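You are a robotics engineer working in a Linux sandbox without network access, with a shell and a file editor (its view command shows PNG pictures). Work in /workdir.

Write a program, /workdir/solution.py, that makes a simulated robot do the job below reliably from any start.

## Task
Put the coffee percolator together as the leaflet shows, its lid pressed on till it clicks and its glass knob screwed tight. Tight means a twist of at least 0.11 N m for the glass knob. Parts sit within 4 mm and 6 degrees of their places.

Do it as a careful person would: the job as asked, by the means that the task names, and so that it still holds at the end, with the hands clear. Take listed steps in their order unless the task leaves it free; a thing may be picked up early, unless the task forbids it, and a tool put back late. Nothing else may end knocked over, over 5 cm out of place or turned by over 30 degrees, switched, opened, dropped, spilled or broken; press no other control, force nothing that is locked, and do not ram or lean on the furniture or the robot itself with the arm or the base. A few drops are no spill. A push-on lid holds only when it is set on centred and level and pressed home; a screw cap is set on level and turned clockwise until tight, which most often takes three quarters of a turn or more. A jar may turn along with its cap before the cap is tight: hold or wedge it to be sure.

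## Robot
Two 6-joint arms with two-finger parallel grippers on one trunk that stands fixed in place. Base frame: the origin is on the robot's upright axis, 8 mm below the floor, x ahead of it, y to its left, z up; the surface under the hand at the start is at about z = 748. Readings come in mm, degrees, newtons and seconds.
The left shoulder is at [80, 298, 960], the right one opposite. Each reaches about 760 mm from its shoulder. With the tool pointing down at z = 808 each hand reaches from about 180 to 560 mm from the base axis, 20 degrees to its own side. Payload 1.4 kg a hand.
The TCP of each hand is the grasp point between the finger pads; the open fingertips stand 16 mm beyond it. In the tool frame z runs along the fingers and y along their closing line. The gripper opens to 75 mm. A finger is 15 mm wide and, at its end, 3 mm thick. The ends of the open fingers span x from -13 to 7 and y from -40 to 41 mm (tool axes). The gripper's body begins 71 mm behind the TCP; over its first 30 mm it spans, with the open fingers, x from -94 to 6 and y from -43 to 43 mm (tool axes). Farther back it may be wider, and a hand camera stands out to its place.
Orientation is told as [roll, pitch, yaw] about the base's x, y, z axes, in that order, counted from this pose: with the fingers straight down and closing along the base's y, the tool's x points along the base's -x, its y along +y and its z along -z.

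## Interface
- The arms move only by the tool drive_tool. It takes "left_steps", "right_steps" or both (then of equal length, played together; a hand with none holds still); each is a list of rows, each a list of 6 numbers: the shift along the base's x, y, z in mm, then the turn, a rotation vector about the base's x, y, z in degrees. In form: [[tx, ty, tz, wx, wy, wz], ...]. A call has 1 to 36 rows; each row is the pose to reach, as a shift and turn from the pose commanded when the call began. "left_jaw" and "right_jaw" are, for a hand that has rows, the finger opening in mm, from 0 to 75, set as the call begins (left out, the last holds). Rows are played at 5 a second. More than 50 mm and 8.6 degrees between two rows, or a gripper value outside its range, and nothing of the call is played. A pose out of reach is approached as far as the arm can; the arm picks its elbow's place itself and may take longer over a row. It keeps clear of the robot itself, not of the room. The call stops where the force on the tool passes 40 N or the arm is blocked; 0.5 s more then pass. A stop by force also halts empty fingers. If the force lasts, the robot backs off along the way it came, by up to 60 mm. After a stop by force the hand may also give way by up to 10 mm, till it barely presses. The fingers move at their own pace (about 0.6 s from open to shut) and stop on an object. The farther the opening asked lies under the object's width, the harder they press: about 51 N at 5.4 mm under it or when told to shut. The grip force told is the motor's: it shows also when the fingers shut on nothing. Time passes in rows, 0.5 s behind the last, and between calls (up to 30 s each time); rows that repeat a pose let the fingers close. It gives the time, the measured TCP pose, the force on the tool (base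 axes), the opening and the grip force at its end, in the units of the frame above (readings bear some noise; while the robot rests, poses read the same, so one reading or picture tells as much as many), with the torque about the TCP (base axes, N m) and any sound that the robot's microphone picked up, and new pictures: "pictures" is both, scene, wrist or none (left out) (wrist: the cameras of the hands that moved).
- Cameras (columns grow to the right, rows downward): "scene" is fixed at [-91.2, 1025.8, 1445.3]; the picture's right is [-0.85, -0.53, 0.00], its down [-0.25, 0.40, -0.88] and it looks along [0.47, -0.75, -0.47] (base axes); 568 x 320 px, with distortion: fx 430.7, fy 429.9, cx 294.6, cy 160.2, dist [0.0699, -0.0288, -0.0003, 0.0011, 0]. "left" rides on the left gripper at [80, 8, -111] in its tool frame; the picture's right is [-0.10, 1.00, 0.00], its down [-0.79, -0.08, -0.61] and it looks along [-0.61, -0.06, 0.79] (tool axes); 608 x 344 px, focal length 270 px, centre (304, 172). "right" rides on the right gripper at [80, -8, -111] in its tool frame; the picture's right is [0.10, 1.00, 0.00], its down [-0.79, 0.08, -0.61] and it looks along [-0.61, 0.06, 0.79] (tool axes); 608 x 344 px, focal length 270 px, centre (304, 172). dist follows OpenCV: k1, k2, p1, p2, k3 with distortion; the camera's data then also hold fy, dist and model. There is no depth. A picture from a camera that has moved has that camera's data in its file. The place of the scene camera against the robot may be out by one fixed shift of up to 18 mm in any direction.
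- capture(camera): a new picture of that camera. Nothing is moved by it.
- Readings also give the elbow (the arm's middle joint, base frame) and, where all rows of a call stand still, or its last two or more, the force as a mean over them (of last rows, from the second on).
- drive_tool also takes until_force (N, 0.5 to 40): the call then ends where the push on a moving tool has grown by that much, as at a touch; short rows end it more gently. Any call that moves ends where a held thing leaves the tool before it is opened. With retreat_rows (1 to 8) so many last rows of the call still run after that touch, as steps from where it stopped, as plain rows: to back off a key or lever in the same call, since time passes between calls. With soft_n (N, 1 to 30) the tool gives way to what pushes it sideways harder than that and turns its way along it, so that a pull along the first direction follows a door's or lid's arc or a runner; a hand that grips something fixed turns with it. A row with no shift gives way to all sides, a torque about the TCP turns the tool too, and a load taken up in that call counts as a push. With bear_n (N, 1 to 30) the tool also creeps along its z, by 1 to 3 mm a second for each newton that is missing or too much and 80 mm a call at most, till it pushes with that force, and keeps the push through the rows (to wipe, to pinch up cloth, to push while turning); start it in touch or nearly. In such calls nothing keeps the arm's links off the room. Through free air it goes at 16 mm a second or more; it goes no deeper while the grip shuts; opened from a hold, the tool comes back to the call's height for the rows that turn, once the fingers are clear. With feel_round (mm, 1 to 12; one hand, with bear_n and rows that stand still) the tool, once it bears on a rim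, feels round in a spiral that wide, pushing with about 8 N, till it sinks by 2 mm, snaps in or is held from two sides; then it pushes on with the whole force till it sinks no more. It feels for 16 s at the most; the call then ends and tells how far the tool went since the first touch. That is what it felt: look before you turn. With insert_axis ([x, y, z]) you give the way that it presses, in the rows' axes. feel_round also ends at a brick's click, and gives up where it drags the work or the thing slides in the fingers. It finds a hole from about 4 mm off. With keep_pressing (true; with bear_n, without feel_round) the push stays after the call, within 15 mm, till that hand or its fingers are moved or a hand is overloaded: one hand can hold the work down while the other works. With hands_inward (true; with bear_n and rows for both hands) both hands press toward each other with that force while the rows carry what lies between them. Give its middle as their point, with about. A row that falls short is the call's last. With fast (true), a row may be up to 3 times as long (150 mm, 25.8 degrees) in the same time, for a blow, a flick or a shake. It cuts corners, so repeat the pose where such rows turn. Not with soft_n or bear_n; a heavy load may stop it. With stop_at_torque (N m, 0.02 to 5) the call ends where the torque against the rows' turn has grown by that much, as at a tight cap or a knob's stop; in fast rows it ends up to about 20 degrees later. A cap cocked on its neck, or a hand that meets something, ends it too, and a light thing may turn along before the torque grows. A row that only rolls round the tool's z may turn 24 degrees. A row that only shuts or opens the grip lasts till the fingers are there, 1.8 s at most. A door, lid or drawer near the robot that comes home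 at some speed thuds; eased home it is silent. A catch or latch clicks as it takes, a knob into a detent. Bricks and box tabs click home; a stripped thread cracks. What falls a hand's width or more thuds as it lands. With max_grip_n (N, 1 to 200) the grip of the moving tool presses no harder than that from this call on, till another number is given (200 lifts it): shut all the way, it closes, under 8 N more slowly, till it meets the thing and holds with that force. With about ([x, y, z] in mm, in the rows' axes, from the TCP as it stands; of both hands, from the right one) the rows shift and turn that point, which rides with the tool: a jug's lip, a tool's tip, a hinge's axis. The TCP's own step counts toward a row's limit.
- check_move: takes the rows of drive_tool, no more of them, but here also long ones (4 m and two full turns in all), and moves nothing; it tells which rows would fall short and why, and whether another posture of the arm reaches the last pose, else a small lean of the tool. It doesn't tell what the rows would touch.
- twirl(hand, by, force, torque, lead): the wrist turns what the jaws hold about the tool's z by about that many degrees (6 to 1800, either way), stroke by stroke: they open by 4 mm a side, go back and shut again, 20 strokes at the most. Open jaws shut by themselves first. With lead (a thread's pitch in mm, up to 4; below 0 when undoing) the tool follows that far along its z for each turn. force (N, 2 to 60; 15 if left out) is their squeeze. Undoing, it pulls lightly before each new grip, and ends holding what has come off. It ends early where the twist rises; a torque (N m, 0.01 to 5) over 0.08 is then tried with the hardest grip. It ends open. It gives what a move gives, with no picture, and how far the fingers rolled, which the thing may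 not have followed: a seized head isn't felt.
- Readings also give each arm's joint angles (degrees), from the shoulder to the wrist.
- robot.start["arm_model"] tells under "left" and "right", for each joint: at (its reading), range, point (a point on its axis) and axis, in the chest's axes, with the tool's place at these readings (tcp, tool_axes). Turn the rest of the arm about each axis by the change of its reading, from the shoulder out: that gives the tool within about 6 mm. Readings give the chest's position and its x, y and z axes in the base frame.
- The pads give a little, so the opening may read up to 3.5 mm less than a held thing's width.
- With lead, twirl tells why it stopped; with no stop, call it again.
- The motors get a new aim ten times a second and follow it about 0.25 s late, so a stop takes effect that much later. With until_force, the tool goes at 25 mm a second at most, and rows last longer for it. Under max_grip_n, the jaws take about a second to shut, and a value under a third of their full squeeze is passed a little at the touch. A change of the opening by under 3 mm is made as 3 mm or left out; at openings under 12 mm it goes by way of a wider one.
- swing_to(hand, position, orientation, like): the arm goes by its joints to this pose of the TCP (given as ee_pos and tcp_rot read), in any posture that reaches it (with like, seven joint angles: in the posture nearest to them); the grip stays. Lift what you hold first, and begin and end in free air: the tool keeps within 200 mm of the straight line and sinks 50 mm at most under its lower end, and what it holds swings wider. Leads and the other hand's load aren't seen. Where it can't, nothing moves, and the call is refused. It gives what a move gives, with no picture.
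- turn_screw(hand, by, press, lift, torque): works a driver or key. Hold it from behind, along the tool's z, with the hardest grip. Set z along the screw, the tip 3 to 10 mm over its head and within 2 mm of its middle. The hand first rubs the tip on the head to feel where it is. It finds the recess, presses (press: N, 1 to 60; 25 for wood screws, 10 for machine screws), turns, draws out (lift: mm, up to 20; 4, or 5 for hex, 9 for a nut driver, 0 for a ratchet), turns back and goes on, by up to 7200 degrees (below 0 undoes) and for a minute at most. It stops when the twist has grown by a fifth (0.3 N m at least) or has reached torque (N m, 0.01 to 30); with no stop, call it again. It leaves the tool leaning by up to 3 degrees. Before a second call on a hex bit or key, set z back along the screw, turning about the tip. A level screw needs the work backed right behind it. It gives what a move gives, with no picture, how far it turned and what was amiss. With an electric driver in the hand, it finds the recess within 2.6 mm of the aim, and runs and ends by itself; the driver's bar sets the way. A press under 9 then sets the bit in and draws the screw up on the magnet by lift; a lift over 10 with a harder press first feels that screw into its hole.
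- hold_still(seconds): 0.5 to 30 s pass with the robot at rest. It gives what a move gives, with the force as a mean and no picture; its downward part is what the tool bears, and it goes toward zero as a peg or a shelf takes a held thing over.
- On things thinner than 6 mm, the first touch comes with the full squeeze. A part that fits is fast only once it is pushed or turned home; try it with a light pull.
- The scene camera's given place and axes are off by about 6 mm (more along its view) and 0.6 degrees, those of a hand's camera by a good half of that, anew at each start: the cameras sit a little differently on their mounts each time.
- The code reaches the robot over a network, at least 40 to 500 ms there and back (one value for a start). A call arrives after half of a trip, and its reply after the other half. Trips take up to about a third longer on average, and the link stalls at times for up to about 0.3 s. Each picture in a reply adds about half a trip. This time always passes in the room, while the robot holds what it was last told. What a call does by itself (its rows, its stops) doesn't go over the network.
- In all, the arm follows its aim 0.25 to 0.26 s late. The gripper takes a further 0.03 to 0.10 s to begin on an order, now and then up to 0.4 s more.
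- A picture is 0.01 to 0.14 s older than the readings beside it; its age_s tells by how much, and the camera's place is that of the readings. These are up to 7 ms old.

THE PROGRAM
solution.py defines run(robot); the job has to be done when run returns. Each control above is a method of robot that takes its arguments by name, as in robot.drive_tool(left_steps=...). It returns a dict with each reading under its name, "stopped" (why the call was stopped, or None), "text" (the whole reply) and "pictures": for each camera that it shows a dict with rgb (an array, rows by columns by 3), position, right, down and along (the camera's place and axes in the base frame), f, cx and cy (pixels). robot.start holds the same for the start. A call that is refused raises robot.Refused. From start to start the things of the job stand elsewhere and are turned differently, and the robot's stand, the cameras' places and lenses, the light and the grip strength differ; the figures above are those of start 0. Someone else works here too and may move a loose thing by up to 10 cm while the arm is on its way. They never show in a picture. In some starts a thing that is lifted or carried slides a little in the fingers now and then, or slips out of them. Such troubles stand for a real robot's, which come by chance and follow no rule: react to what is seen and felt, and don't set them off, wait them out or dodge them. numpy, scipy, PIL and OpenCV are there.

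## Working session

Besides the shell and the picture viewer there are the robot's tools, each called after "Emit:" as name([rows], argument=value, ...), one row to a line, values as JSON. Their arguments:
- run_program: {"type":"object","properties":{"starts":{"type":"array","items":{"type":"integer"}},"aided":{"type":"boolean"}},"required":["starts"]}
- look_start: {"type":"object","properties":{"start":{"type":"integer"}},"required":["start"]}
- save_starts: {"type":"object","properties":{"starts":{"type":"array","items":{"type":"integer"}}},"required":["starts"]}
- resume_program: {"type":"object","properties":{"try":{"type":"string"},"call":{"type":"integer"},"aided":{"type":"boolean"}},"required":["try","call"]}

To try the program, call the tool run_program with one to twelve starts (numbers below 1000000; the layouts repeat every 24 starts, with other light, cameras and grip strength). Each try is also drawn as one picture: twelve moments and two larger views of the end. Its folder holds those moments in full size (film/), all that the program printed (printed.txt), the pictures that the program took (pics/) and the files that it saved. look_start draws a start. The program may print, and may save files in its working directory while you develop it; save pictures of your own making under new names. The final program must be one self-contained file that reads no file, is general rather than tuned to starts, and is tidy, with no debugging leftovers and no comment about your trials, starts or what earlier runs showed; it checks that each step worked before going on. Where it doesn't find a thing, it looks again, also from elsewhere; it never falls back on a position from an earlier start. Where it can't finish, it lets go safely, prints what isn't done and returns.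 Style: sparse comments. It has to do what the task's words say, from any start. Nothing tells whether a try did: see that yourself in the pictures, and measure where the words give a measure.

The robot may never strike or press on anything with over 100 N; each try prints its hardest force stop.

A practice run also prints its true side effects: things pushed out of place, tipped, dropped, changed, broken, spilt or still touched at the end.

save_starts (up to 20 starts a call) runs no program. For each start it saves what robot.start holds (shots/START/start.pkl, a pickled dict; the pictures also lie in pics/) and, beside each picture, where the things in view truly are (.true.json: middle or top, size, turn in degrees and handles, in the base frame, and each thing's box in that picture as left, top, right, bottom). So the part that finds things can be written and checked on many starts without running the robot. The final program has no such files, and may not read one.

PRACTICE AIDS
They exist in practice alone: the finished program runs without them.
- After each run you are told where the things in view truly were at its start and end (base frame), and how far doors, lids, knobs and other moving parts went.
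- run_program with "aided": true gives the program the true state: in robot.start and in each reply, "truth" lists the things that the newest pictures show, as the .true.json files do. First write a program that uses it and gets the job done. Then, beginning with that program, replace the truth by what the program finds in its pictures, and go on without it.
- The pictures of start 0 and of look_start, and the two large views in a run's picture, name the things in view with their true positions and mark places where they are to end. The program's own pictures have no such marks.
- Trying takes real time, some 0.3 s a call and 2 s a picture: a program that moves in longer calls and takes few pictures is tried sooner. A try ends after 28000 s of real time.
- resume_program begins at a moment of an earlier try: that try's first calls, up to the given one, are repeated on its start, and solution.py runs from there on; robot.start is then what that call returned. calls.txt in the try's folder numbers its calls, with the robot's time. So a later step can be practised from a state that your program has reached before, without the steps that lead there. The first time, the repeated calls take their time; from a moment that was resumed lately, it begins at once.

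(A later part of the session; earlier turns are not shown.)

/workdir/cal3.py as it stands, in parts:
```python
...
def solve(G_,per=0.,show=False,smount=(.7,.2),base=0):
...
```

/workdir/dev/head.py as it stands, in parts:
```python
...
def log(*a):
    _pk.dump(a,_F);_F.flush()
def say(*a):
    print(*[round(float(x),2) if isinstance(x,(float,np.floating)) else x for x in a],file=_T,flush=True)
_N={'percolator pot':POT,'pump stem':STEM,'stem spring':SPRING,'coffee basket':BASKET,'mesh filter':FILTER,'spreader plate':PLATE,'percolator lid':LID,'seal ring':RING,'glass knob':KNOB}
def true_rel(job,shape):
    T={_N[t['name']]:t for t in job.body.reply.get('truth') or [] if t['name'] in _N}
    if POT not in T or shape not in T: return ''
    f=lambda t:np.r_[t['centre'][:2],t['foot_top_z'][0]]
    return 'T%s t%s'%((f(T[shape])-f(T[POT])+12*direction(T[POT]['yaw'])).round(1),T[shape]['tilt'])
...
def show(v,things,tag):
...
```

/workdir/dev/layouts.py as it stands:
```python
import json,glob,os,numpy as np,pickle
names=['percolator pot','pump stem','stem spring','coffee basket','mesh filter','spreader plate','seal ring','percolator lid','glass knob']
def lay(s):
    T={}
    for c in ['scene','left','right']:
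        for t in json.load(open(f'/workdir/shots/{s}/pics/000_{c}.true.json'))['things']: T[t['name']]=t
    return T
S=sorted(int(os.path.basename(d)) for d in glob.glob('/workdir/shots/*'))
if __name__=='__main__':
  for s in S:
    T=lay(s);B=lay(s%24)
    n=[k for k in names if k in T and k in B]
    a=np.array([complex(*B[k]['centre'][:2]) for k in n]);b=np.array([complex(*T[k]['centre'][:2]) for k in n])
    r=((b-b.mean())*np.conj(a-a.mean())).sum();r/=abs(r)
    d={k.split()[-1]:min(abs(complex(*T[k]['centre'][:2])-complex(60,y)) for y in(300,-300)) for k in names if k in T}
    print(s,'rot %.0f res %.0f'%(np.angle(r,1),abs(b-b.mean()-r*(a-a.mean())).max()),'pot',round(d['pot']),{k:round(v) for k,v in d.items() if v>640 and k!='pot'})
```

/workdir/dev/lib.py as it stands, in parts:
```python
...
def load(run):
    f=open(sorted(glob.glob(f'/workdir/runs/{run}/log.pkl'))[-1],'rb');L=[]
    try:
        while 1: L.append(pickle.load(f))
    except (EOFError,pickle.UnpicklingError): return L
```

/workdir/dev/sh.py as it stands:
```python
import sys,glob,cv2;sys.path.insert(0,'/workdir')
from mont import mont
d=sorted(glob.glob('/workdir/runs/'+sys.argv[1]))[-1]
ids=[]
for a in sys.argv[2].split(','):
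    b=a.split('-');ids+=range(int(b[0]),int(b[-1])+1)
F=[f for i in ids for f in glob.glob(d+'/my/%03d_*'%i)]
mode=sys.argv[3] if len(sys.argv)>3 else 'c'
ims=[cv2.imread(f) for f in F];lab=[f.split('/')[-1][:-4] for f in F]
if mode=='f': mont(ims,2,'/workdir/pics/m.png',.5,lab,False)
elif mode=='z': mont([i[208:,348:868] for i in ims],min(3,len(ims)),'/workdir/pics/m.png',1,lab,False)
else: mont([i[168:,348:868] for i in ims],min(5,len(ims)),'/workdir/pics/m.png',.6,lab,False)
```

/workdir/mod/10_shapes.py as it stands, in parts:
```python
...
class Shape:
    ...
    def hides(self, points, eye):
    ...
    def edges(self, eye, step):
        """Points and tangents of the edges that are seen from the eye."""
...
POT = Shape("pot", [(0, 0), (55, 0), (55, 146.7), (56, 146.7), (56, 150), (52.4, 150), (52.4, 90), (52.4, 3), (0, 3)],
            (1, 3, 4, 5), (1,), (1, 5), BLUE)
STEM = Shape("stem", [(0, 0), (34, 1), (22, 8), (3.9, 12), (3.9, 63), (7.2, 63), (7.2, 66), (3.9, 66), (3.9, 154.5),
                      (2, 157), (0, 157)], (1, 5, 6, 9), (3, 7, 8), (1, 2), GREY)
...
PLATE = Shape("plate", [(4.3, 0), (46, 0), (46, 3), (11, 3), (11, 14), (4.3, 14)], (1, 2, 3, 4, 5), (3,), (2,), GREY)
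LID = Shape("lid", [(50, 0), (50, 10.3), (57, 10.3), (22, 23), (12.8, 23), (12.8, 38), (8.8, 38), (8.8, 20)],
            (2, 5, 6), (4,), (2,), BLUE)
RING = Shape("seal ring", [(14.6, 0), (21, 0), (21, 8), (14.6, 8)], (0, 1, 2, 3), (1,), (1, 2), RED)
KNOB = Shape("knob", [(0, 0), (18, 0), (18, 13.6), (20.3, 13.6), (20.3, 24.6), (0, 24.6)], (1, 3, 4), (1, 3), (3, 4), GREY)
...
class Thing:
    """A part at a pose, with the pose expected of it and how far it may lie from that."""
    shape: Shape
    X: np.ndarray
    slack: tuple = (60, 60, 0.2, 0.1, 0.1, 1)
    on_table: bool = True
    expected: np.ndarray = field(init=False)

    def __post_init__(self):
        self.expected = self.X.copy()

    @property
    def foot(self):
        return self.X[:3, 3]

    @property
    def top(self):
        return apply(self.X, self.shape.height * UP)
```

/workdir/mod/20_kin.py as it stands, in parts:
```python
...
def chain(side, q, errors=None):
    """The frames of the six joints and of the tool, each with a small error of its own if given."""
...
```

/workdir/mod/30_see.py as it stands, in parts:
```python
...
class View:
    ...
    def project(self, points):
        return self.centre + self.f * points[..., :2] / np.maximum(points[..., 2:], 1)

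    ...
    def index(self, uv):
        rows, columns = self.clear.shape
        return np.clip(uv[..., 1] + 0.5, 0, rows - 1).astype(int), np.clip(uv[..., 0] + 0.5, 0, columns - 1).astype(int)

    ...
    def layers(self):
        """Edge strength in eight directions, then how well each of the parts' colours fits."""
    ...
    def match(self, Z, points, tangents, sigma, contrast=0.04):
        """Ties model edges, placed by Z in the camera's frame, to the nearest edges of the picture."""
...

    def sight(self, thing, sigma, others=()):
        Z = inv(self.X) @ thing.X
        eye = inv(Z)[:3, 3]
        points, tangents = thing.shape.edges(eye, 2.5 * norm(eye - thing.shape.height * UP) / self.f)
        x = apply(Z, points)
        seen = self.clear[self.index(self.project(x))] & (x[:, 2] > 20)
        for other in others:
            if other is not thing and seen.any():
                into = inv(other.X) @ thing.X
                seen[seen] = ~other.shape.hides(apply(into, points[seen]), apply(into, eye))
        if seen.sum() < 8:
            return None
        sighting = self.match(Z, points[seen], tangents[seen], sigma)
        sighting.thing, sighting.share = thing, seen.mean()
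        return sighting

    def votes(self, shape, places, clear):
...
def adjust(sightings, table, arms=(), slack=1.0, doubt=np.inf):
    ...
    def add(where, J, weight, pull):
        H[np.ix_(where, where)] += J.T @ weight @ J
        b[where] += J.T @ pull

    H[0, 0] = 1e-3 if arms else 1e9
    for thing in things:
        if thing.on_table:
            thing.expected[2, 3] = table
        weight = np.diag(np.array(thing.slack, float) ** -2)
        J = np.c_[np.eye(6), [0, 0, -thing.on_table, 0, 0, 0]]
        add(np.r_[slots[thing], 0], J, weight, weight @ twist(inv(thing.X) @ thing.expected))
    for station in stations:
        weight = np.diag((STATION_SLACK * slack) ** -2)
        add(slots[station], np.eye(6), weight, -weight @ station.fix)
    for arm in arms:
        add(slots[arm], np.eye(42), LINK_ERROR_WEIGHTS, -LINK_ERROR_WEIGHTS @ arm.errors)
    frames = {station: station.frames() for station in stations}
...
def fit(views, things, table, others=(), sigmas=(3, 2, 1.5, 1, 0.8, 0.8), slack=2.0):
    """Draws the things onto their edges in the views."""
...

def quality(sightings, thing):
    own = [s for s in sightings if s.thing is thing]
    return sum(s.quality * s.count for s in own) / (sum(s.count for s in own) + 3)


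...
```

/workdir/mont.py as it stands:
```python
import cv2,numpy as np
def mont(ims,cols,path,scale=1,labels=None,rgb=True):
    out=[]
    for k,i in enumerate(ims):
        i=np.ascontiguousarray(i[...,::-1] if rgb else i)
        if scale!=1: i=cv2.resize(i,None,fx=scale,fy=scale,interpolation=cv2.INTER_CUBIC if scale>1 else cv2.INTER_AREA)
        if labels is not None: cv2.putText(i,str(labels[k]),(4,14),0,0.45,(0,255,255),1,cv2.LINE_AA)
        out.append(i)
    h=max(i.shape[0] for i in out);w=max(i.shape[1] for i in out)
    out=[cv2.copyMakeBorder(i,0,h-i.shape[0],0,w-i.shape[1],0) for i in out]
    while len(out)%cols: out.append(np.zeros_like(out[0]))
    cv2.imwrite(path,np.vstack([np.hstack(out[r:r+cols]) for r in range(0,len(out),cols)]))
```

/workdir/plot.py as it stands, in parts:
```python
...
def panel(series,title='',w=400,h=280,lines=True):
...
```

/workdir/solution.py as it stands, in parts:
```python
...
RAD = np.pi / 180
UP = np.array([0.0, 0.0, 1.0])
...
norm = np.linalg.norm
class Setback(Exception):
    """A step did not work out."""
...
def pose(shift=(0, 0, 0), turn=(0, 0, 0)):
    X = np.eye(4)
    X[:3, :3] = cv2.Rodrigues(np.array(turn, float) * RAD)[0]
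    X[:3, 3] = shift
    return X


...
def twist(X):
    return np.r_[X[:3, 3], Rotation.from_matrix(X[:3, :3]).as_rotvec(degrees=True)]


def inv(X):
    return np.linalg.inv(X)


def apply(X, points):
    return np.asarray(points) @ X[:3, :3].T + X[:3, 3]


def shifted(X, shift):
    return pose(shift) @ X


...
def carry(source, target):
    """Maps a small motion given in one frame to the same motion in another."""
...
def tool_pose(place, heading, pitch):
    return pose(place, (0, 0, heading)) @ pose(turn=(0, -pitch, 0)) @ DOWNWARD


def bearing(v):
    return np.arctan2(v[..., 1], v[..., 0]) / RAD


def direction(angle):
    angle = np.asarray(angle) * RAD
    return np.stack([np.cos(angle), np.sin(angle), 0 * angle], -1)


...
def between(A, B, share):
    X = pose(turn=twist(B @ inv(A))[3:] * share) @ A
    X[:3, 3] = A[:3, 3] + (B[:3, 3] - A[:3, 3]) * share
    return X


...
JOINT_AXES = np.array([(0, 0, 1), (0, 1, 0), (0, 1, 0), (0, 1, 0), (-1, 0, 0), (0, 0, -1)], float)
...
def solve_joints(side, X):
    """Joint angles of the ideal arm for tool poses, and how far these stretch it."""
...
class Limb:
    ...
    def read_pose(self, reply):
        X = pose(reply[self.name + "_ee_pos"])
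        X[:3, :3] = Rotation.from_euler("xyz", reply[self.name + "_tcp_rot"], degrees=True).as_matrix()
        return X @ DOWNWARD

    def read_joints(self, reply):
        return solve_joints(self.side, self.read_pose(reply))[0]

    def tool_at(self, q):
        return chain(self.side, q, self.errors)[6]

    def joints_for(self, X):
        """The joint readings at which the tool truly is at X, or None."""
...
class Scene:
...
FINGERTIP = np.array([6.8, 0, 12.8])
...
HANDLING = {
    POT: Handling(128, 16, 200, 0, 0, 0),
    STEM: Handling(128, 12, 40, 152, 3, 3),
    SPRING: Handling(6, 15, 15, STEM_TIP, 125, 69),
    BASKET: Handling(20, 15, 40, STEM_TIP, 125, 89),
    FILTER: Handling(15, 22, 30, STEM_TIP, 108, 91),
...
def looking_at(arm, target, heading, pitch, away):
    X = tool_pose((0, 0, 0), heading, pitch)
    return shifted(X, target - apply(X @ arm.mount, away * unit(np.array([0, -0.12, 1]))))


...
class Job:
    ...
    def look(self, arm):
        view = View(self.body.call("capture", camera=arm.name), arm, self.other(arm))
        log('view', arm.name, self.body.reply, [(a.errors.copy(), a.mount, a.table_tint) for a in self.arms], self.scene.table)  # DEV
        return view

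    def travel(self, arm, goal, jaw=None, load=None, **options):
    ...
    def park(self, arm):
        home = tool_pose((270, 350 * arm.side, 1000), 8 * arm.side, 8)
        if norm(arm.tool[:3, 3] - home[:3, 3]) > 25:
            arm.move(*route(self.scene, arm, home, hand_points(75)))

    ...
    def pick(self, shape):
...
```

```bash
cd /workdir && cat > dev/lag.py <<'E'
import sys;sys.path.insert(0,'/workdir')
from dev.lib import *
from plot import panel
runs=[r for a in sys.argv[1:] for r in sorted(glob.glob('runs/'+a+'*'))]
S=[[[] for _ in range(6)] for _ in range(2*len(runs))]
def arms(q):
    F=chain(0,np.r_[0,q[1:]]);c=(F[5][0,3]*.5+F[6][0,3]*.5)
    return [F[3][0,3]-80,c-80,c-F[2][0,3],c-F[3][0,3],abs(q[4]),abs(q[5])]
for k,r in enumerate(runs):
    for l in load(r[5:]):
        if l[0]!='move':continue
        _,h,track,way,fr,q=l
        if len(track)<4: continue
        st=np.diff(track,axis=0)[-3:].sum(0);A=arms(q)
        for j in range(6):
            if abs(st[j])>.5 and abs(way[-1,j])>.9:
                s=np.sign(way[-1,j]);S[2*k+(h=='right')][j].append((A[j],way[-1,j]*fr[int(s>0),j]+track[-1,j]-q[j],st[j]))
P=[panel([([a[0] for a in s[j]],[a[1] for a in s[j]]) for s in S if s[j]],f'J{j+1}',lines=False) for j in range(6)]
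mont(P,3,'pics/m.png')
for j in range(6):
    D=np.array([a for s in S for a in s[j]])
    for sg in(-1,1):
        d=D[D[:,2]*sg>0]
        if len(d)<4: continue
        A=np.c_[np.ones(len(d)),abs(d[:,0])/100,np.minimum(abs(d[:,2]),10)];c=np.linalg.lstsq(A,d[:,1]*sg,rcond=None)[0]
        print(j+1,sg,len(d),c,'sd',(A@c-d[:,1]*sg).std().round(2),d[:,1].std().round(2))
E
python3 dev/lag.py 012 015
```

```text
1 -1 21 [ 0.58 -0.03 -0.  ] sd 0.11 0.11
1 1 17 [ 0.32  0.04 -0.  ] sd 0.11 0.12
2 -1 21 [-1.09  0.61  0.08] sd 0.45 0.89
2 1 36 [0.17 0.32 0.01] sd 0.19 0.37
3 -1 39 [ 1.18 -0.01  0.07] sd 0.47 0.53
3 1 20 [0.31 0.03 0.07] sd 0.37 0.44
4 -1 28 [1.06 0.23 0.05] sd 0.31 0.37
4 1 29 [1.1  0.43 0.05] sd 0.26 0.31
5 -1 12 [ 0.99 -0.85  0.06] sd 0.14 0.18
5 1 8 [ 1.02 -0.65  0.04] sd 0.1 0.13
6 -1 13 [ 0.99 -0.04  0.04] sd 0.16 0.22
6 1 15 [0.76 0.13 0.04] sd 0.17 0.21
```

View /workdir/pics/m.png

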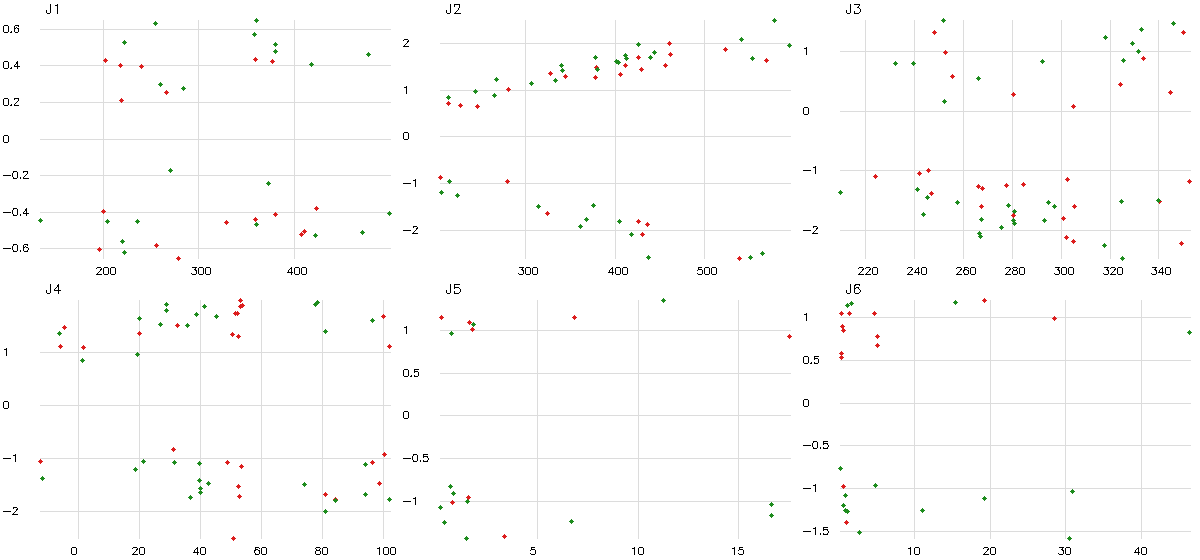

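```bash
cd /workdir
cat > mod/25_arm.py <<'E'
# ---------------------------------------------------------------- moving

# How far an aim must lead each joint to overcome its friction, turning backward and forward.
FRICTION = np.array([(0.4, 1.8, 1.3, 1.15, 0.95, 0.8), (0.4, 1.45, 0.6, 1.2, 0.95, 0.7)])
STIFFNESS = np.array([80, 80, 80, 15, 10, 10]) * 1000 * RAD
TAP_FLOOR = np.array([(0.8, 2.6, 1.6, 2.0, 1.7, 1.3), (0.8, 2.1, 0.9, 1.8, 1.7, 1.3)])
TAP_SCATTER = np.array([0.1, 0.1, 0.25, 0.08, 0.06, 0.1])
TAP_GAIN = 0.5
JOINTS = np.arange(6)


class Body:
    """The robot, with its newest readings."""

    def __init__(self, robot):
        self.robot, self.reply = robot, robot.start

    def call(self, control, **arguments):
        try:
            self.reply = {**self.reply, **getattr(self.robot, control)(**arguments)}
        except self.robot.Refused as refusal:
            raise Setback(f"a move was refused ({refusal})") from refusal
        called(control, self.reply)  # DEV
        return self.reply


class Arm(Limb):
    def __init__(self, name, body):
        super().__init__(name, body.reply)
        self.body = body
        self.aim = None
        self.friction, self.tap_floor = FRICTION.copy(), TAP_FLOOR.copy()

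    @property
    def q(self):
        return self.read_joints(self.body.reply)

    @property
    def tool(self):
        return self.tool_at(self.q)

    @property
    def opening(self):
        return self.body.reply[self.name + "_opening"]

    def levers(self, q, point):
        """The motion of a point that rides with the tool, for a degree of each joint."""
        frames = chain(self.side, q, self.errors)
        at = pose(apply(frames[6], point))
        return np.array([carry(frame, at)[:, 3:] @ axis for frame, axis in zip(frames, JOINT_AXES)]).T

    def lead_for(self, q, point, wrench):
        """How far the aims must lead the joints for the tool to exert this force (N) and torque (N mm)."""
        levers = self.levers(q, point) / [[RAD], [RAD], [RAD], [1], [1], [1]]
        return levers[:len(wrench)].T @ wrench / STIFFNESS

    def loading(self, q):
        """The shoulder's friction grows as the arm reaches out."""
        frames = chain(0, np.r_[0, q[1:]])
        return np.where(JOINTS == 1, (frames[5][0, 3] + frames[6][0, 3] - 80) / 880, 1)

    def rest(self):
        """Makes the present pose the commanded one."""
        reply = self.body.reply
        self.body.call("swing_to", hand=self.name, position=reply[self.name + "_ee_pos"],
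                       orientation=reply[self.name + "_tcp_rot"], like=reply[self.name + "_joint angles"])
        self.aim = self.read_pose(reply)

    def play(self, aims, jaw=None, **options):
        if self.aim is None:
            self.rest()
        if jaw is not None:
            options[self.name + "_jaw"] = float(np.clip(jaw, 0, 75))
        for first in range(0, len(aims), 36):
            poses = [chain(self.side, q)[6] for q in aims[first:first + 36]]
            rows = [[*(X[:3, 3] - self.aim[:3, 3]), *twist(X @ inv(self.aim))[3:]] for X in poses]
            reply = self.body.call("drive_tool", fast=True, **{self.name + "_steps": rows}, **options)
            self.aim = poses[-1]
            if reply["stopped"] or "approached as far" in reply["text"]:
                self.aim = None
                raise Setback(reply["stopped"] or "a pose was out of reach")

    def led(self, track):
        """Aims that make the joints run through the track in spite of their friction, and their last directions."""
        steps = np.diff(np.vstack([self.q, track]), axis=0)
        way = np.tanh(steps / (abs(steps).max(1, keepdims=True) + 1e-6) / 0.03)
        lead = way * np.where(way > 0, self.friction[1], self.friction[0]) * [self.loading(q) for q in track]
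        return list(track + lead), way[-1] * (abs(steps[-3:].sum(0)) > 0.8)

    def follow(self, track, jaw=None, push=None, free=True, **options):
        aims, way = self.led(track)
        aims += [aims[-1], aims[-1], track[-1]]
        if push is not None:
            aims = [q + self.lead_for(q, *push) for q in aims]
        self.play(aims, jaw, **options)
        if free and push is None:
            log('move', self.name, track, way, self.friction.copy(), self.q)  # DEV
            self.friction[(way > 0).astype(int), JOINTS] += 0.25 * ((track[-1] - self.q) * way).clip(-0.6, 0.6)

    def track(self, goals, step):
        """Joint readings along straight lines through the goals."""
        track, start = [], self.tool
        for goal in goals:
            turn = norm(twist(goal @ inv(start))[3:])
            count = int(max(norm(goal[:3, 3] - start[:3, 3]), 6 * turn) / step) + 1
            shares = np.arange(1, count + 1) / count
            if goal is goals[-1]:
                shares = np.r_[shares[:-1], 1 - 0.3 / count, 1]
            track += [self.joints_for(between(start, goal, share)) for share in shares]
            start = goal
        if track[-1] is None:
            raise Setback("a pose is out of reach")
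        return np.array([q for q in track if q is not None])

    def move(self, *goals, step=40, **options):
        self.follow(self.track(goals, step), **options)

    def nudge(self, goal, point, allowed, push=None):
        """Taps the fewest and finest joints until the point is where it would be with the tool at the goal."""
        allowed = np.array(allowed, float)
        self.tap_floor += 0.2 * (TAP_FLOOR - self.tap_floor)
        for _ in range(12):
            q, tool = self.q, self.tool
            error = np.r_[apply(goal, point) - apply(tool, point), twist(goal @ inv(tool))[3:]] / allowed
            if abs(error).max() < 1:
                return True
            levers = self.levers(q, point) / allowed[:, None]
            plans = []
            for used in list(product((0, 1), repeat=6))[1:]:
                turn = np.linalg.solve((levers * used).T @ (levers * used) + 0.02 * np.eye(6), (levers * used).T @ error)
                left = abs(levers @ turn - error)
                scatter = norm(levers * used * (TAP_SCATTER + 0.2 * abs(turn)))
                plans.append((scatter + norm(left) ** 2 + 30 * max(left.max() - 0.75, 0), turn))
            turn = min(plans, key=lambda plan: plan[0])[1]
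            turn *= min(1, 1.8 / abs(turn).max())
            way, floors = np.sign(turn), ((turn > 0).astype(int), JOINTS)
            base = q if push is None else q + self.lead_for(q, *push)
            self.play([base + way * self.tap_floor[floors] * self.loading(q) + turn / TAP_GAIN, base + turn])
            went = (self.q - q) * way
            log('tap', self.name, turn, self.tap_floor[floors].copy(), went, error * allowed)  # DEV
            self.tap_floor[floors] += abs(way) * np.where(went < 0.06, 0.25, (abs(turn) - went).clip(-0.3, 0.3))
            self.tap_floor = np.minimum(self.tap_floor, TAP_FLOOR + 1.3)
        return False

    def grip(self, opening, force=200):
        if self.aim is None:
            self.rest()
        self.play([solve_joints(self.side, self.aim)[0]] * 3, opening, max_grip_n=force)


E
python3 - <<'E'
import re
p='/workdir/mod/10_shapes.py';s=open(p).read()
s=s.replace('''    on_table: bool = True
    expected: np.ndarray = field(init=False)

    def __post_init__(self):
        self.expected = self.X.copy()
''','''    on_table: bool = True
    pivot: float = 0.0

    def __post_init__(self):
        self.expected = self.X.copy()

    @property
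    def spread(self):
        return carry(pose(self.pivot * UP), np.eye(4)) * self.slack
''')
open(p,'w').write(s)
p='/workdir/mod/30_see.py';s=open(p).read()
s=s.replace("weight = np.diag(np.array(thing.slack, float) ** -2)","weight = inv(thing.spread @ thing.spread.T)")
s=s.replace('''    def sight(self, thing, sigma, others=()):
        Z = inv(self.X) @ thing.X
        eye = inv(Z)[:3, 3]
        points, tangents = thing.shape.edges(eye, 2.5 * norm(eye - thing.shape.height * UP) / self.f)
        x = apply(Z, points)
        seen = self.clear[self.index(self.project(x))] & (x[:, 2] > 20)
        for other in others:
            if other is not thing and seen.any():
                into = inv(other.X) @ thing.X
                seen[seen] = ~other.shape.hides(apply(into, points[seen]), apply(into, eye))
        if seen.sum() < 8:
            return None
        sighting = self.match(Z, points[seen], tangents[seen], sigma)
        sighting.thing, sighting.share = thing, seen.mean()
        return sighting
''','''    def shows(self, thing, points, others):
        Z = inv(self.X) @ thing.X
        x = apply(Z, points)
        seen = self.clear[self.index(self.project(x))] & (x[:, 2] > 20)
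        for other in others:
            if other is not thing and seen.any():
                seen[seen] = ~other.shape.hides(apply(inv(other.X) @ thing.X, points[seen]), (inv(other.X) @ self.X)[:3, 3])
        return seen

    def outline(self, thing, others):
        eye = (inv(thing.X) @ self.X)[:3, 3]
        points, tangents = thing.shape.edges(eye, 2.5 * norm(eye - thing.shape.height * UP) / self.f)
        seen = self.shows(thing, points, others)
        return points[seen], tangents[seen], seen.mean()

    def sight(self, thing, sigma, others=()):
        points, tangents, share = self.outline(thing, others)
        if len(points) < 8:
            return None
        sighting = self.match(inv(self.X) @ thing.X, points, tangents, sigma)
        sighting.thing, sighting.share = thing, share
        return sighting

    def rater(self, thing, others):
        """A function that rates changes of the thing's pose by the edges and colour in the picture, and its weight."""
        Z = inv(self.X) @ thing.X
        points, tangents, _ = self.outline(thing, others)
        points, tangents = (a[::1 + len(points) // 160] for a in (points, tangents))
        slant = bearing(self.project(apply(Z, points + 0.1 * tangents)) - self.project(apply(Z, points)))
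        skin = thing.shape.skin
        skin = skin[self.shows(thing, skin, others) & ~thing.shape.hides(skin, inv(Z)[:3, 3])]
        layer = np.r_[np.round(slant / 22.5 + 4).astype(int) % 8, np.full(len(skin), thing.shape.colour)]
        weights = np.r_[np.full(len(points), 1 / (len(points) + 20)), np.full(len(skin), 0.15 / (len(skin) + 5))]
        spots = np.c_[np.vstack([points, skin]), np.ones(len(layer))].astype("f4")

        def rate(changes):
            rows, columns = self.index(self.project(spots @ (Z @ changes)[:, :3].transpose(0, 2, 1).astype("f4")))
            return (self.layers[layer, rows, columns] * self.clear[rows, columns]) @ weights / 127
        return rate
''')
s=s.replace('''def quality(sightings, thing):''','''def seek(views, thing, others=()):
    """Moves the thing to its best pose within its slack, by sampling ever closer round the best ones."""
    raters = [view.rater(thing, others) for view in views]
    random = np.random.default_rng(0)
    steps = random.normal(size=(3000, 6)) * random.uniform(0.2, 1.4, (3000, 1))
    for spread in (0.3, 0.15, 0.08, 0):
        steps[:, 5] = 0
        moves = steps * thing.slack
        changes = np.tile(np.eye(4), (len(steps), 1, 1))
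        changes[:, :3, :3] = Rotation.from_rotvec(moves[:, 3:], degrees=True).as_matrix()
        changes[:, :3, 3] = moves[:, :3] + thing.pivot * (UP - changes[:, :3, 2])
        scores = np.mean([rate(changes) for rate in raters], 0) - 0.008 * (steps ** 2).sum(1)
        best = steps[np.argsort(-scores)[:50]]
        steps = np.vstack([best, np.repeat(best, 24, 0) + spread * random.normal(size=(1200, 6)) * random.random((1200, 6))])
    thing.X = thing.X @ changes[scores.argmax()]


def quality(sightings, thing):''')
s=s.replace('''"""A function that rates changes of the thing's pose by the edges and colour in the picture, and its weight."""''','''"""A function that rates changes of the thing's pose by the edges and colour in the picture."""''')
open(p,'w').write(s)
E
cat >> dev/head.py <<'E'
_C=[0]
def called(control,r):
    _C[0]+=1
    t=r['text']
    if r.get('stopped'): say('  !stopped',_C[0],r['stopped'])
    for line in t.split('\n'):
        if any(w in line.lower() for w in ('sound','click','thud','crack','heard','approached')): say('  !',_C[0],line[:300])
class _P(_pk.Pickler):
    def persistent_id(s,o):
        if isinstance(o,Body): return 'BODY'
        if isinstance(o,Shape) or isinstance(o,type):
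            for k,v in globals().items():
                if v is o and k.isidentifier() and k!='Rotation': return k
def checkpoint(job,tag):
    with open('ck_%d.pkl'%_C[0],'wb') as f: _P(f).dump(job)
    say('== ck',_C[0],tag,job.body.reply['clock'])
def restore(robot,path):
    body=Body(robot)
    class U(_pk.Unpickler):
        def persistent_load(s,k): return body if k=='BODY' else globals()[k]
    _C[0]=int(path.split('_')[-1][:-4])
    return U(open(path,'rb')).load()
def truth(job,shape):
    for t in job.body.reply.get('truth') or []:
        if _N.get(t['name']) is shape: return t['centre'],t['foot_top_z'],'yaw',t['yaw'],'tilt',t['tilt']
E
cat build.sh; cat > build.sh <<'E'
cd /workdir; cat mod/*.py dev/head.py $1 > solution.py; python3 -m py_compile solution.py
E
cat > dev/r15.py <<'E'
def from15(robot,upto):
    job=Job.__new__(Job);job.body=Body(robot)
    f=open('/workdir/runs/015_start42/log.pkl','rb');V=[]
    try:
        while 1:
            l=_pk.load(f)
            if l[0]=='view' and l[2]['clock']<305.3: V.append(l)
    except EOFError: pass
    now=job.body.reply;job.arms=[]
    for k,h in enumerate(('left','right')):
        job.body.reply=[l for l in V if l[1]==h][0][2]
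        a=Arm(h,job.body);a.errors,a.mount,a.table_tint=V[-1][3][k];job.arms.append(a)
    job.body.reply={**V[-1][2],**now}
    sc=job.scene=Scene(job.arms);sc.table=V[-1][4];sc.handle=333;sc.room[:]=50
    for s,p in ((POT,(416,-54.5)),(LID,(521.8,-252.8)),(RING,(682.2,-79.7)),(KNOB,(411.7,-213.3))): sc.things[s]=Thing(s,pose((*p,sc.table)))
    job.stack={STEM:np.array([0,1.2,4.]),PLATE:np.array([0,1.2,130.])}
    return job
E
cat > dev/e1.py <<'E'
def held_thing(shape,X):
    return Thing(shape,X,(3,0.6,3,0.6,4,1),False,HANDLING[shape].grip_height+4)
def measure(job,arm,shape,Z,tag,base=None):
    sc=job.scene;pot=base or sc.things[POT]
    views=[job.look(arm),job.look(job.other(arm))]
    held=held_thing(shape,arm.tool@Z)
    seek(views[:1],held)
    held.slack=(3,1.5,3,1,4,1)
    pot=Thing(pot.shape,pose(pot.foot),(2,2,.3,1,1,1))
    seek(views,pot,[held])
    found=fit(views,[pot,held],sc.table,[],(2,1.5,1,.8,.8))
    for v in views: show(v,[pot,held],tag)
    fix=inv(arm.tool)@views[0].tool;Z=inv(views[0].tool)@held.X
    H=pose(turn=(0,0,-bearing(pot.foot-arm.root)))[:3,:3]
    rel=inv(pot.X)@held.X
    say(tag,'rel',rel[:3,3],'(out,left)',(H@rel[:3,3])[:2],'lean',(H@rel[:3,2])[:2]/RAD,'potlean',(H@pot.X[:3,2])[:2]/RAD,[round(float(s.quality),2) for s in found],true_rel(job,shape),truth(job,POT))
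    return pot,held,fix,Z
def run(robot):
    job=from15(robot,0);sc=job.scene
    arm,Z=job.pick(LID);helper=job.other(arm);pot=sc.things[POT]
    Z=Z@pose(turn=(0,0,bearing(inv(Z)[:3,1])-90))
    h=bearing(pot.foot-arm.root);out=direction(h);side=direction(h+90)
    def at(foot,lean): return pose(foot,-lean*side)@pose(turn=(0,0,h))@inv(Z)
    job.travel(arm,at(pot.foot+180*UP,5),load=(LID,Z))
    fix=np.eye(4);off=2.5*out+160*UP
    arm.move(at(pot.foot+off+3*UP,5),step=12)
    for k in range(4):
        pot,held,fix,Z=measure(job,arm,LID,Z,'hover')
        e=pot.top-150*UP+off-held.foot
        if norm(e[:2])<.8 and abs(e[2])<2.5: break
        arm.nudge(at(held.foot+e,5)@inv(fix),Z[:3,3],(.5,.5,2,1,1,8))
    c=pot.top-150*UP
    q=arm.q
    arm.follow(q+np.outer((4,8,13),(0,1,0,0,0,0))/-arm.levers(q,Z[:3,3])[2,1],free=False)
    measure(job,arm,LID,Z,'dip')
    arm.move(at(c+146*UP,4)@inv(fix),at(c+142*UP,0)@inv(fix),step=4,push=(Z[:3,3],-1.2*out-3*UP))
    measure(job,arm,LID,Z,'level')
    q=arm.q
    for F in (10,18,26,34):
        arm.play([q+arm.lead_for(q,FINGERTIP,-f*UP) for f in (F-6,F-4,F-2,F,F)])
        r=job.body.reply
        say('press',F,r[arm.name+'_ft_force'],arm.q-q,apply(arm.tool,FINGERTIP)-apply(arm.tool_at(q),FINGERTIP))
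        say(r['text'][-300:])
        measure(job,arm,LID,Z,'press')
    arm.play([arm.q+arm.lead_for(q,FINGERTIP,-f*UP) for f in (20,10,0)])
    arm.grip(45)
    arm.move(shifted(arm.tool,40*UP),step=15)
    arm.move(looking_at(arm,pot.foot+150*UP,h,20,200),jaw=75)
    for a in job.arms: show(job.look(a),[],'end')
    say(true_rel(job,LID),true_rel(job,STEM),truth(job,POT))
    checkpoint(job,'lid done')
    # reach test
    job.park(arm)
    for d in (640,660,670,675,680,685,690,695):
        X=tool_pose(arm.root+d*direction(10)+980*UP,10,62);q,st=solve_joints(arm.side,X)
        if d==640: arm.move(X)
        try: arm.play([q,q,q])
        except Setback as e: say(e)
        say('reach',d,st,solve_joints(arm.side,arm.read_pose(job.body.reply))[1],q,arm.q)
E
cat dev/r15.py dev/e1.py > /tmp/e.py; sh build.sh /tmp/e.py
```

```text
cd /workdir; cat mod/*.py dev/head.py > solution.py; python3 -m py_compile solution.py
```

Emit:
resume_program(try="015_start42", call=275, aided=true)

```text
start 42: the program ran to its end; ended at 360 s after 50 calls; force stops 0; side effects: none; picture: runs/018_start42/film.png
truly, at the start (base frame, mm): percolator pot middle [428.0, -59.0, 822.0], turned -28.0 degrees; pump stem middle [630.0, 14.0, 826.0], turned -86.0 degrees; stem spring middle [348.0, 68.0, 757.0], turned -145.0 degrees; coffee basket middle [537.0, 176.0, 767.0], turned -89.0 degrees; mesh filter middle [407.0, 137.0, 764.0], turned -81.0 degrees; spreader plate middle [683.0, -201.0, 754.0], turned 155.0 degrees; seal ring middle [682.0, -79.0, 751.0], turned -19.0 degrees; percolator lid middle [523.0, -252.0, 766.0], turned -76.0 degrees; glass knob middle [413.0, -212.0, 763.0], turned -80.0 degrees; cover thumb nut middle [384.0, 381.0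, 753.0], turned -84.0 degrees
truly, at the end (base frame, mm): percolator pot middle [428.0, -59.0, 822.0], turned -28.0 degrees; seal ring middle [682.0, -79.0, 751.0], turned -19.0 degrees; percolator lid middle [416.0, -53.0, 908.0], turned -44.0 degrees; glass knob middle [413.0, -212.0, 763.0], turned -80.0 degrees; leaflet middle [890.0, 6.0, 880.0], turned -82.0 degrees; panel cover middle [564.0, 346.0, 779.0], turned 6.0 degrees; drip bowl middle [718.0, -490.0, 753.0], turned -84.0 degrees; large burner cap middle [594.0, -509.0, 751.0], turned -84.0 degrees
```

```bash
cd /workdir && cut -c1-330 runs/018_start42/log.txt; python3 dev/sh.py 018_start42 6-15,20-23 c
```

```text
lid right cost 0.0 pitch 24.0 305.1
#1  pre 0.76 [ 0.71  0.17  0.17 -0.03  0.17  0.01] [ 2.39 -0.43  0.02] [0.56]
#2  at 0.62 [ 0.81  0.21  0.09 -0.07  0.14  0.03] tip [-3.08 -1.27 24.24]
  grip 24.8 32.2
#3  held 0.77 [ 0.04  0.03  0.39 -0.43  0.06 -0.  ] [0.   0.03]
#4#5hover rel [  0.23  -0.29 160.99] (out,left) [ 0.03 -0.37] lean [-4.57 -0.5 ] potlean [0.11 0.4 ] [0.76, 0.75, 0.78, 0.77] T[ -3.4  -1.6 157. ] t5 ([428.0, -59.0, 822.0], [747.0, 897.0], 'yaw', -28.0, 'tilt', 0)
#6#7hover rel [  2.5    1.47 159.51] (out,left) [ 2.89 -0.2 ] lean [-4.86 -0.52] potlean [0.07 0.38] [0.75, 0.73, 0.75, 0.77] T[ -0.4  -0.6 155. ] t5 ([428.0, -59.0, 822.0], [747.0, 897.0], 'yaw', -28.0, 'tilt', 0)
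#8#9dip rel [  0.87   0.66 148.19] (out,left) [1.09 0.05] lean [-3.37 -0.56] potlean [0.11 0.41] [0.83, 0.76, 0.76, 0.81] T[ -1.4  -0.6 145. ] t4 ([428.0, -59.0, 822.0], [747.0, 897.0], 'yaw', -28.0, 'tilt', 0)
#10#11level rel [  0.13   0.3  142.4 ] (out,left) [0.28 0.17] lean [ 1.66 -0.63] potlean [0.12 0.35] [0.82, 0.76, 0.79, 0.86] T[ -1.4  -0.6 142. ] t1 ([428.0, -59.0, 822.0], [747.0, 897.0], 'yaw', -28.0, 'tilt', 0)
press 10 [0.6, 0.7, 8.2] [-0.01  0.09  0.1   0.01  0.09 -0.01] [-0.32 -0.65 -1.21]
: 24.8
right_grasp_force: 32.1
right_joint angles: [34.0, 24.5, 0.0, 87.5, 45.2, 89.5, 0.9]
right_elbow: [166.9, -227.8, 1199.9]
right joints allow a turn about the tool's z of: [120.0, -120.0]
chest position: [-0.2, -0.0, 959.9]
chest axes: [[1.0, 0.0, 0.0001], [0.0, 1.0, 0.0], [-0.0001, 0.0, 1.0]]
#12#13press rel [ -1.03   0.42 141.78] (out,left) [-0.61  0.93] lean [ 0.39 -0.24] potlean [ 0.63 -0.07] [0.55, 0.75, 0.73, 0.85] T[ -1.4  -0.6 143. ] t1 ([428.0, -59.0, 822.0], [747.0, 897.0], 'yaw', -28.0, 'tilt', 0)
  ! 26 heard: snap
press 18 [0.5, 1.9, 17.8] [ 0.09  0.31  0.25 -0.15  0.15 -0.1 ] [-0.73 -0.41 -3.42]
force: 32.4
right_joint angles: [34.1, 24.7, 0.0, 87.6, 45.1, 89.5, 0.8]
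right_elbow: [167.9, -227.1, 1200.1]
right joints allow a turn about the tool's z of: [120.0, -120.0]
chest position: [-0.3, -0.0, 959.9]
chest axes: [[1.0, 0.0, 0.0003], [0.0, 1.0, -0.0001], [-0.0003, 0.0001, 1.0]]
heard: snap
#14#15press rel [  0.74   0.59 139.62] (out,left) [0.94 0.07] lean [ 1.47 -0.25] potlean [-0.11  0.4 ] [0.75, 0.72, 0.75, 0.7] T[ -1.4   0.4 142. ] t0 ([428.0, -59.0, 822.0], [747.0, 897.0], 'yaw', -28.0, 'tilt', 0)
press 26 [0.0, 0.5, 24.3] [ 0.07  0.5   0.55  0.16  0.23 -0.11] [-3.06 -2.45 -6.66]
: 24.8
right_grasp_force: 31.9
right_joint angles: [34.0, 24.9, 0.0, 87.9, 45.4, 89.6, 0.8]
right_elbow: [169.1, -227.1, 1199.8]
right joints allow a turn about the tool's z of: [120.0, -120.0]
chest position: [-0.4, -0.0, 959.9]
chest axes: [[1.0, 0.0, 0.0003], [0.0, 1.0, 0.0], [-0.0003, 0.0, 1.0]]
#16#17press rel [  0.25  -0.16 137.74] (out,left) [ 0.11 -0.27] lean [2.4  0.14] potlean [-0.43  0.55] [0.37, 0.7, 0.53, 0.7] T[ -1.4   0.4 142. ] t0 ([428.0, -59.0, 822.0], [747.0, 897.0], 'yaw', -28.0, 'tilt', 0)
press 34 [-1.7, -0.2, 29.4] [ 0.09  1.15  0.61  0.35  0.19 -0.18] [ -4.6   -3.31 -11.8 ]
: 24.8
right_grasp_force: 32.2
right_joint angles: [34.1, 25.5, 0.0, 87.9, 45.6, 89.6, 0.7]
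right_elbow: [170.9, -225.1, 1197.9]
right joints allow a turn about the tool's z of: [120.0, -120.0]
chest position: [-0.5, -0.0, 959.9]
chest axes: [[1.0, 0.0, 0.0004], [0.0, 1.0, 0.0], [-0.0004, 0.0, 1.0]]
#18#19press rel [ -5.53  -1.14 131.79] (out,left) [-5.22  2.17] lean [2.91 0.33] potlean [0.42 0.29] [0.1, 0.76, 0.52, 0.27] T[ -1.4   0.4 142. ] t0 ([428.0, -59.0, 822.0], [747.0, 897.0], 'yaw', -28.0, 'tilt', 0)
#20#21T[ -1.4   0.4 142. ] t0 T[-1.4  1.4  4. ] t0 ([428.0, -59.0, 822.0], [747.0, 897.0], 'yaw', -28.0, 'tilt', 0)
== ck 40 lid done 343.6
reach 640 461.59 463.12 [ 10.    42.21 -23.02 -81.19   0.    -0.  ] [ 10.08  44.45 -23.79 -79.88   0.14   0.86]
reach 660 480.22 478.05 [ 10.    48.03 -33.16 -76.87   0.    -0.  ] [ 10.06  46.5  -31.87 -78.24   0.06   0.83]
reach 670 489.57 487.21 [ 10.    51.41 -39.23 -74.17   0.    -0.  ] [ 10.08  49.61 -37.62 -75.7    0.18   0.83]
reach 675 494.25 491.19 [ 10.    53.28 -42.67 -72.62   0.    -0.  ] [ 10.09  51.18 -40.39 -74.5    0.2    0.84]
reach 680 498.94 496.06 [ 10.    55.35 -46.49 -70.86   0.    -0.  ] [ 10.06  53.2  -44.08 -72.82   0.17   0.82]
reach 685 503.64 500.94 [ 10.    57.68 -50.87 -68.81   0.    -0.  ] [ 10.06  55.31 -48.26 -70.75   0.16   0.82]
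reach 690 508.35 506.66 [ 10.    60.46 -56.17 -66.29   0.    -0.  ] [ 10.1   58.29 -54.12 -67.97   0.21   0.84]
reach 695 513.06 511.65 [ 10.    64.23 -63.5  -62.73   0.    -0.  ] [ 10.08  61.81 -60.95 -64.77   0.19   0.83]
```

View /workdir/pics/m.png

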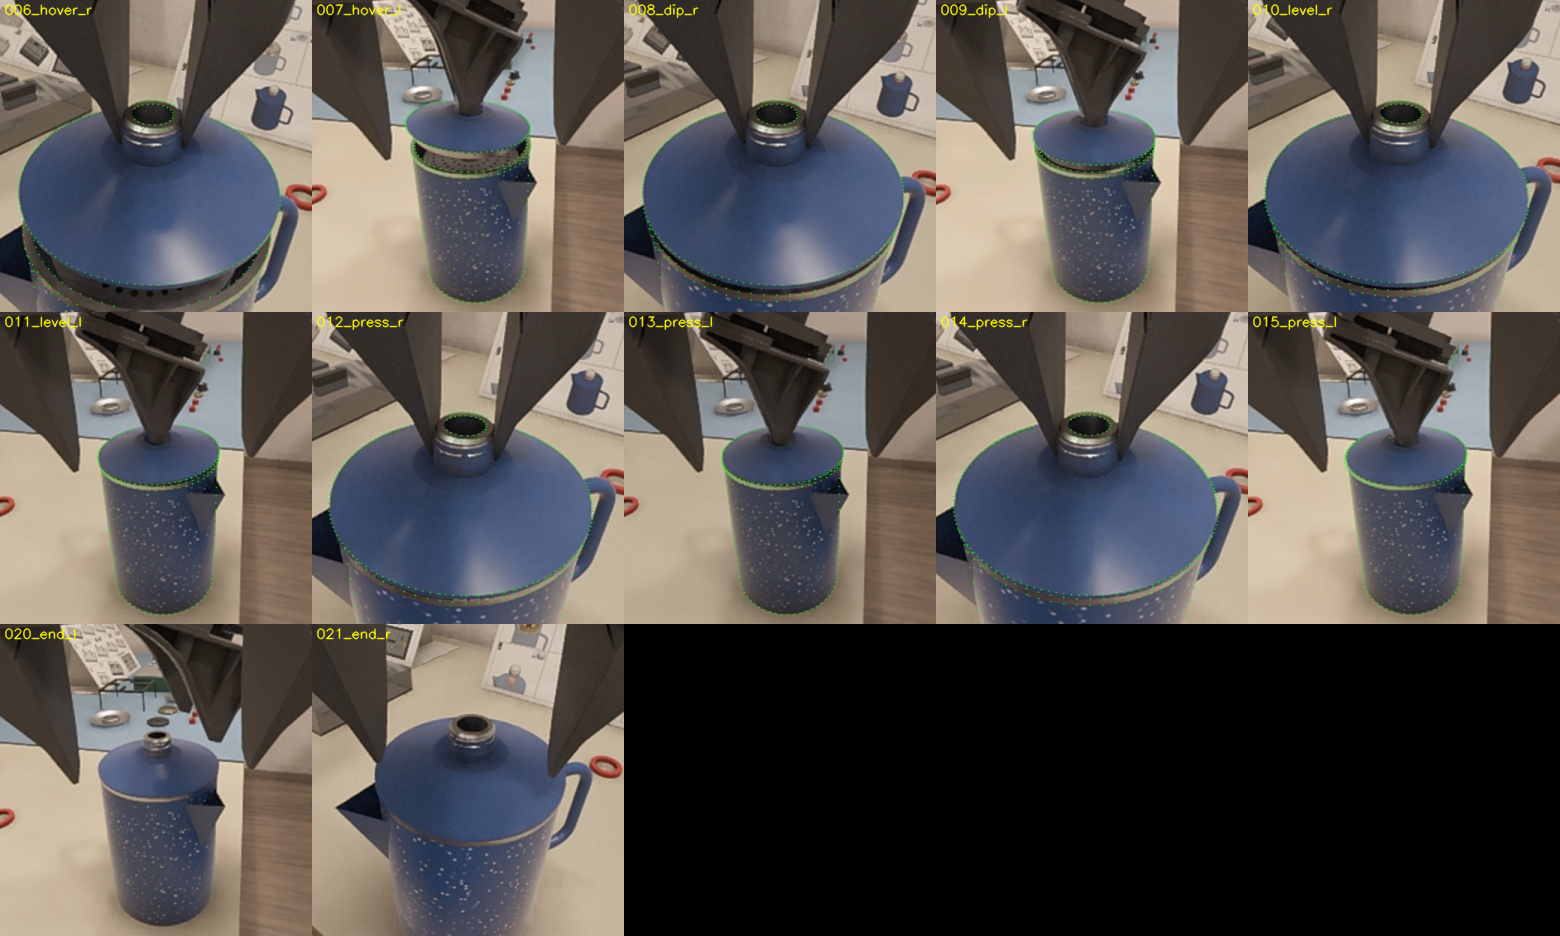

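```bash
cd /workdir
head -3 runs/018_start42/calls.txt; tail -12 runs/018_start42/calls.txt | tr '\n' ';'; python3 - <<'E'
exec(open('/workdir/dev/lib.py').read())
L=load('018_start42');V=[l for l in L if l[0]=='view']
print([k for k in V[15][2] if 'heard' in k],V[15][2].get('heard'))
ims=[]
for k,(y,x) in ((9,(150,300)),(20,(165,305)),(19,(160,305))):
    im=V[k][2]['pictures'][V[k][1]]['rgb'][::-1,::-1];ims.append(im[y:y+90,x-50:x+50])
L=load('015_start42');V=[l for l in L if l[0]=='view']
for k,(y,x) in ((125,(165,300)),(124,(150,300))):
    l=[v for v in V if v[2]['clock']<436.1][k-126];im=l[2]['pictures'][l[1]]['rgb'][::-1,::-1];ims.append(im[y:y+90,x-50:x+50])
mont(ims,3,'pics/m.png',5)
E
```

```text
1 0.8 s swing_to
2 3.1 s drive_tool
3 3.2 s capture
314 343.7 s capture;315 343.8 s capture;316 346.9 s drive_tool;317 350.6 s drive_tool;318 351.8 s drive_tool;319 353.0 s drive_tool;320 354.1 s drive_tool;321 355.3 s drive_tool;322 356.5 s drive_tool;323 357.6 s drive_tool;324 358.8 s drive_tool;325 360.0 s drive_tool;['heard'] snap
```

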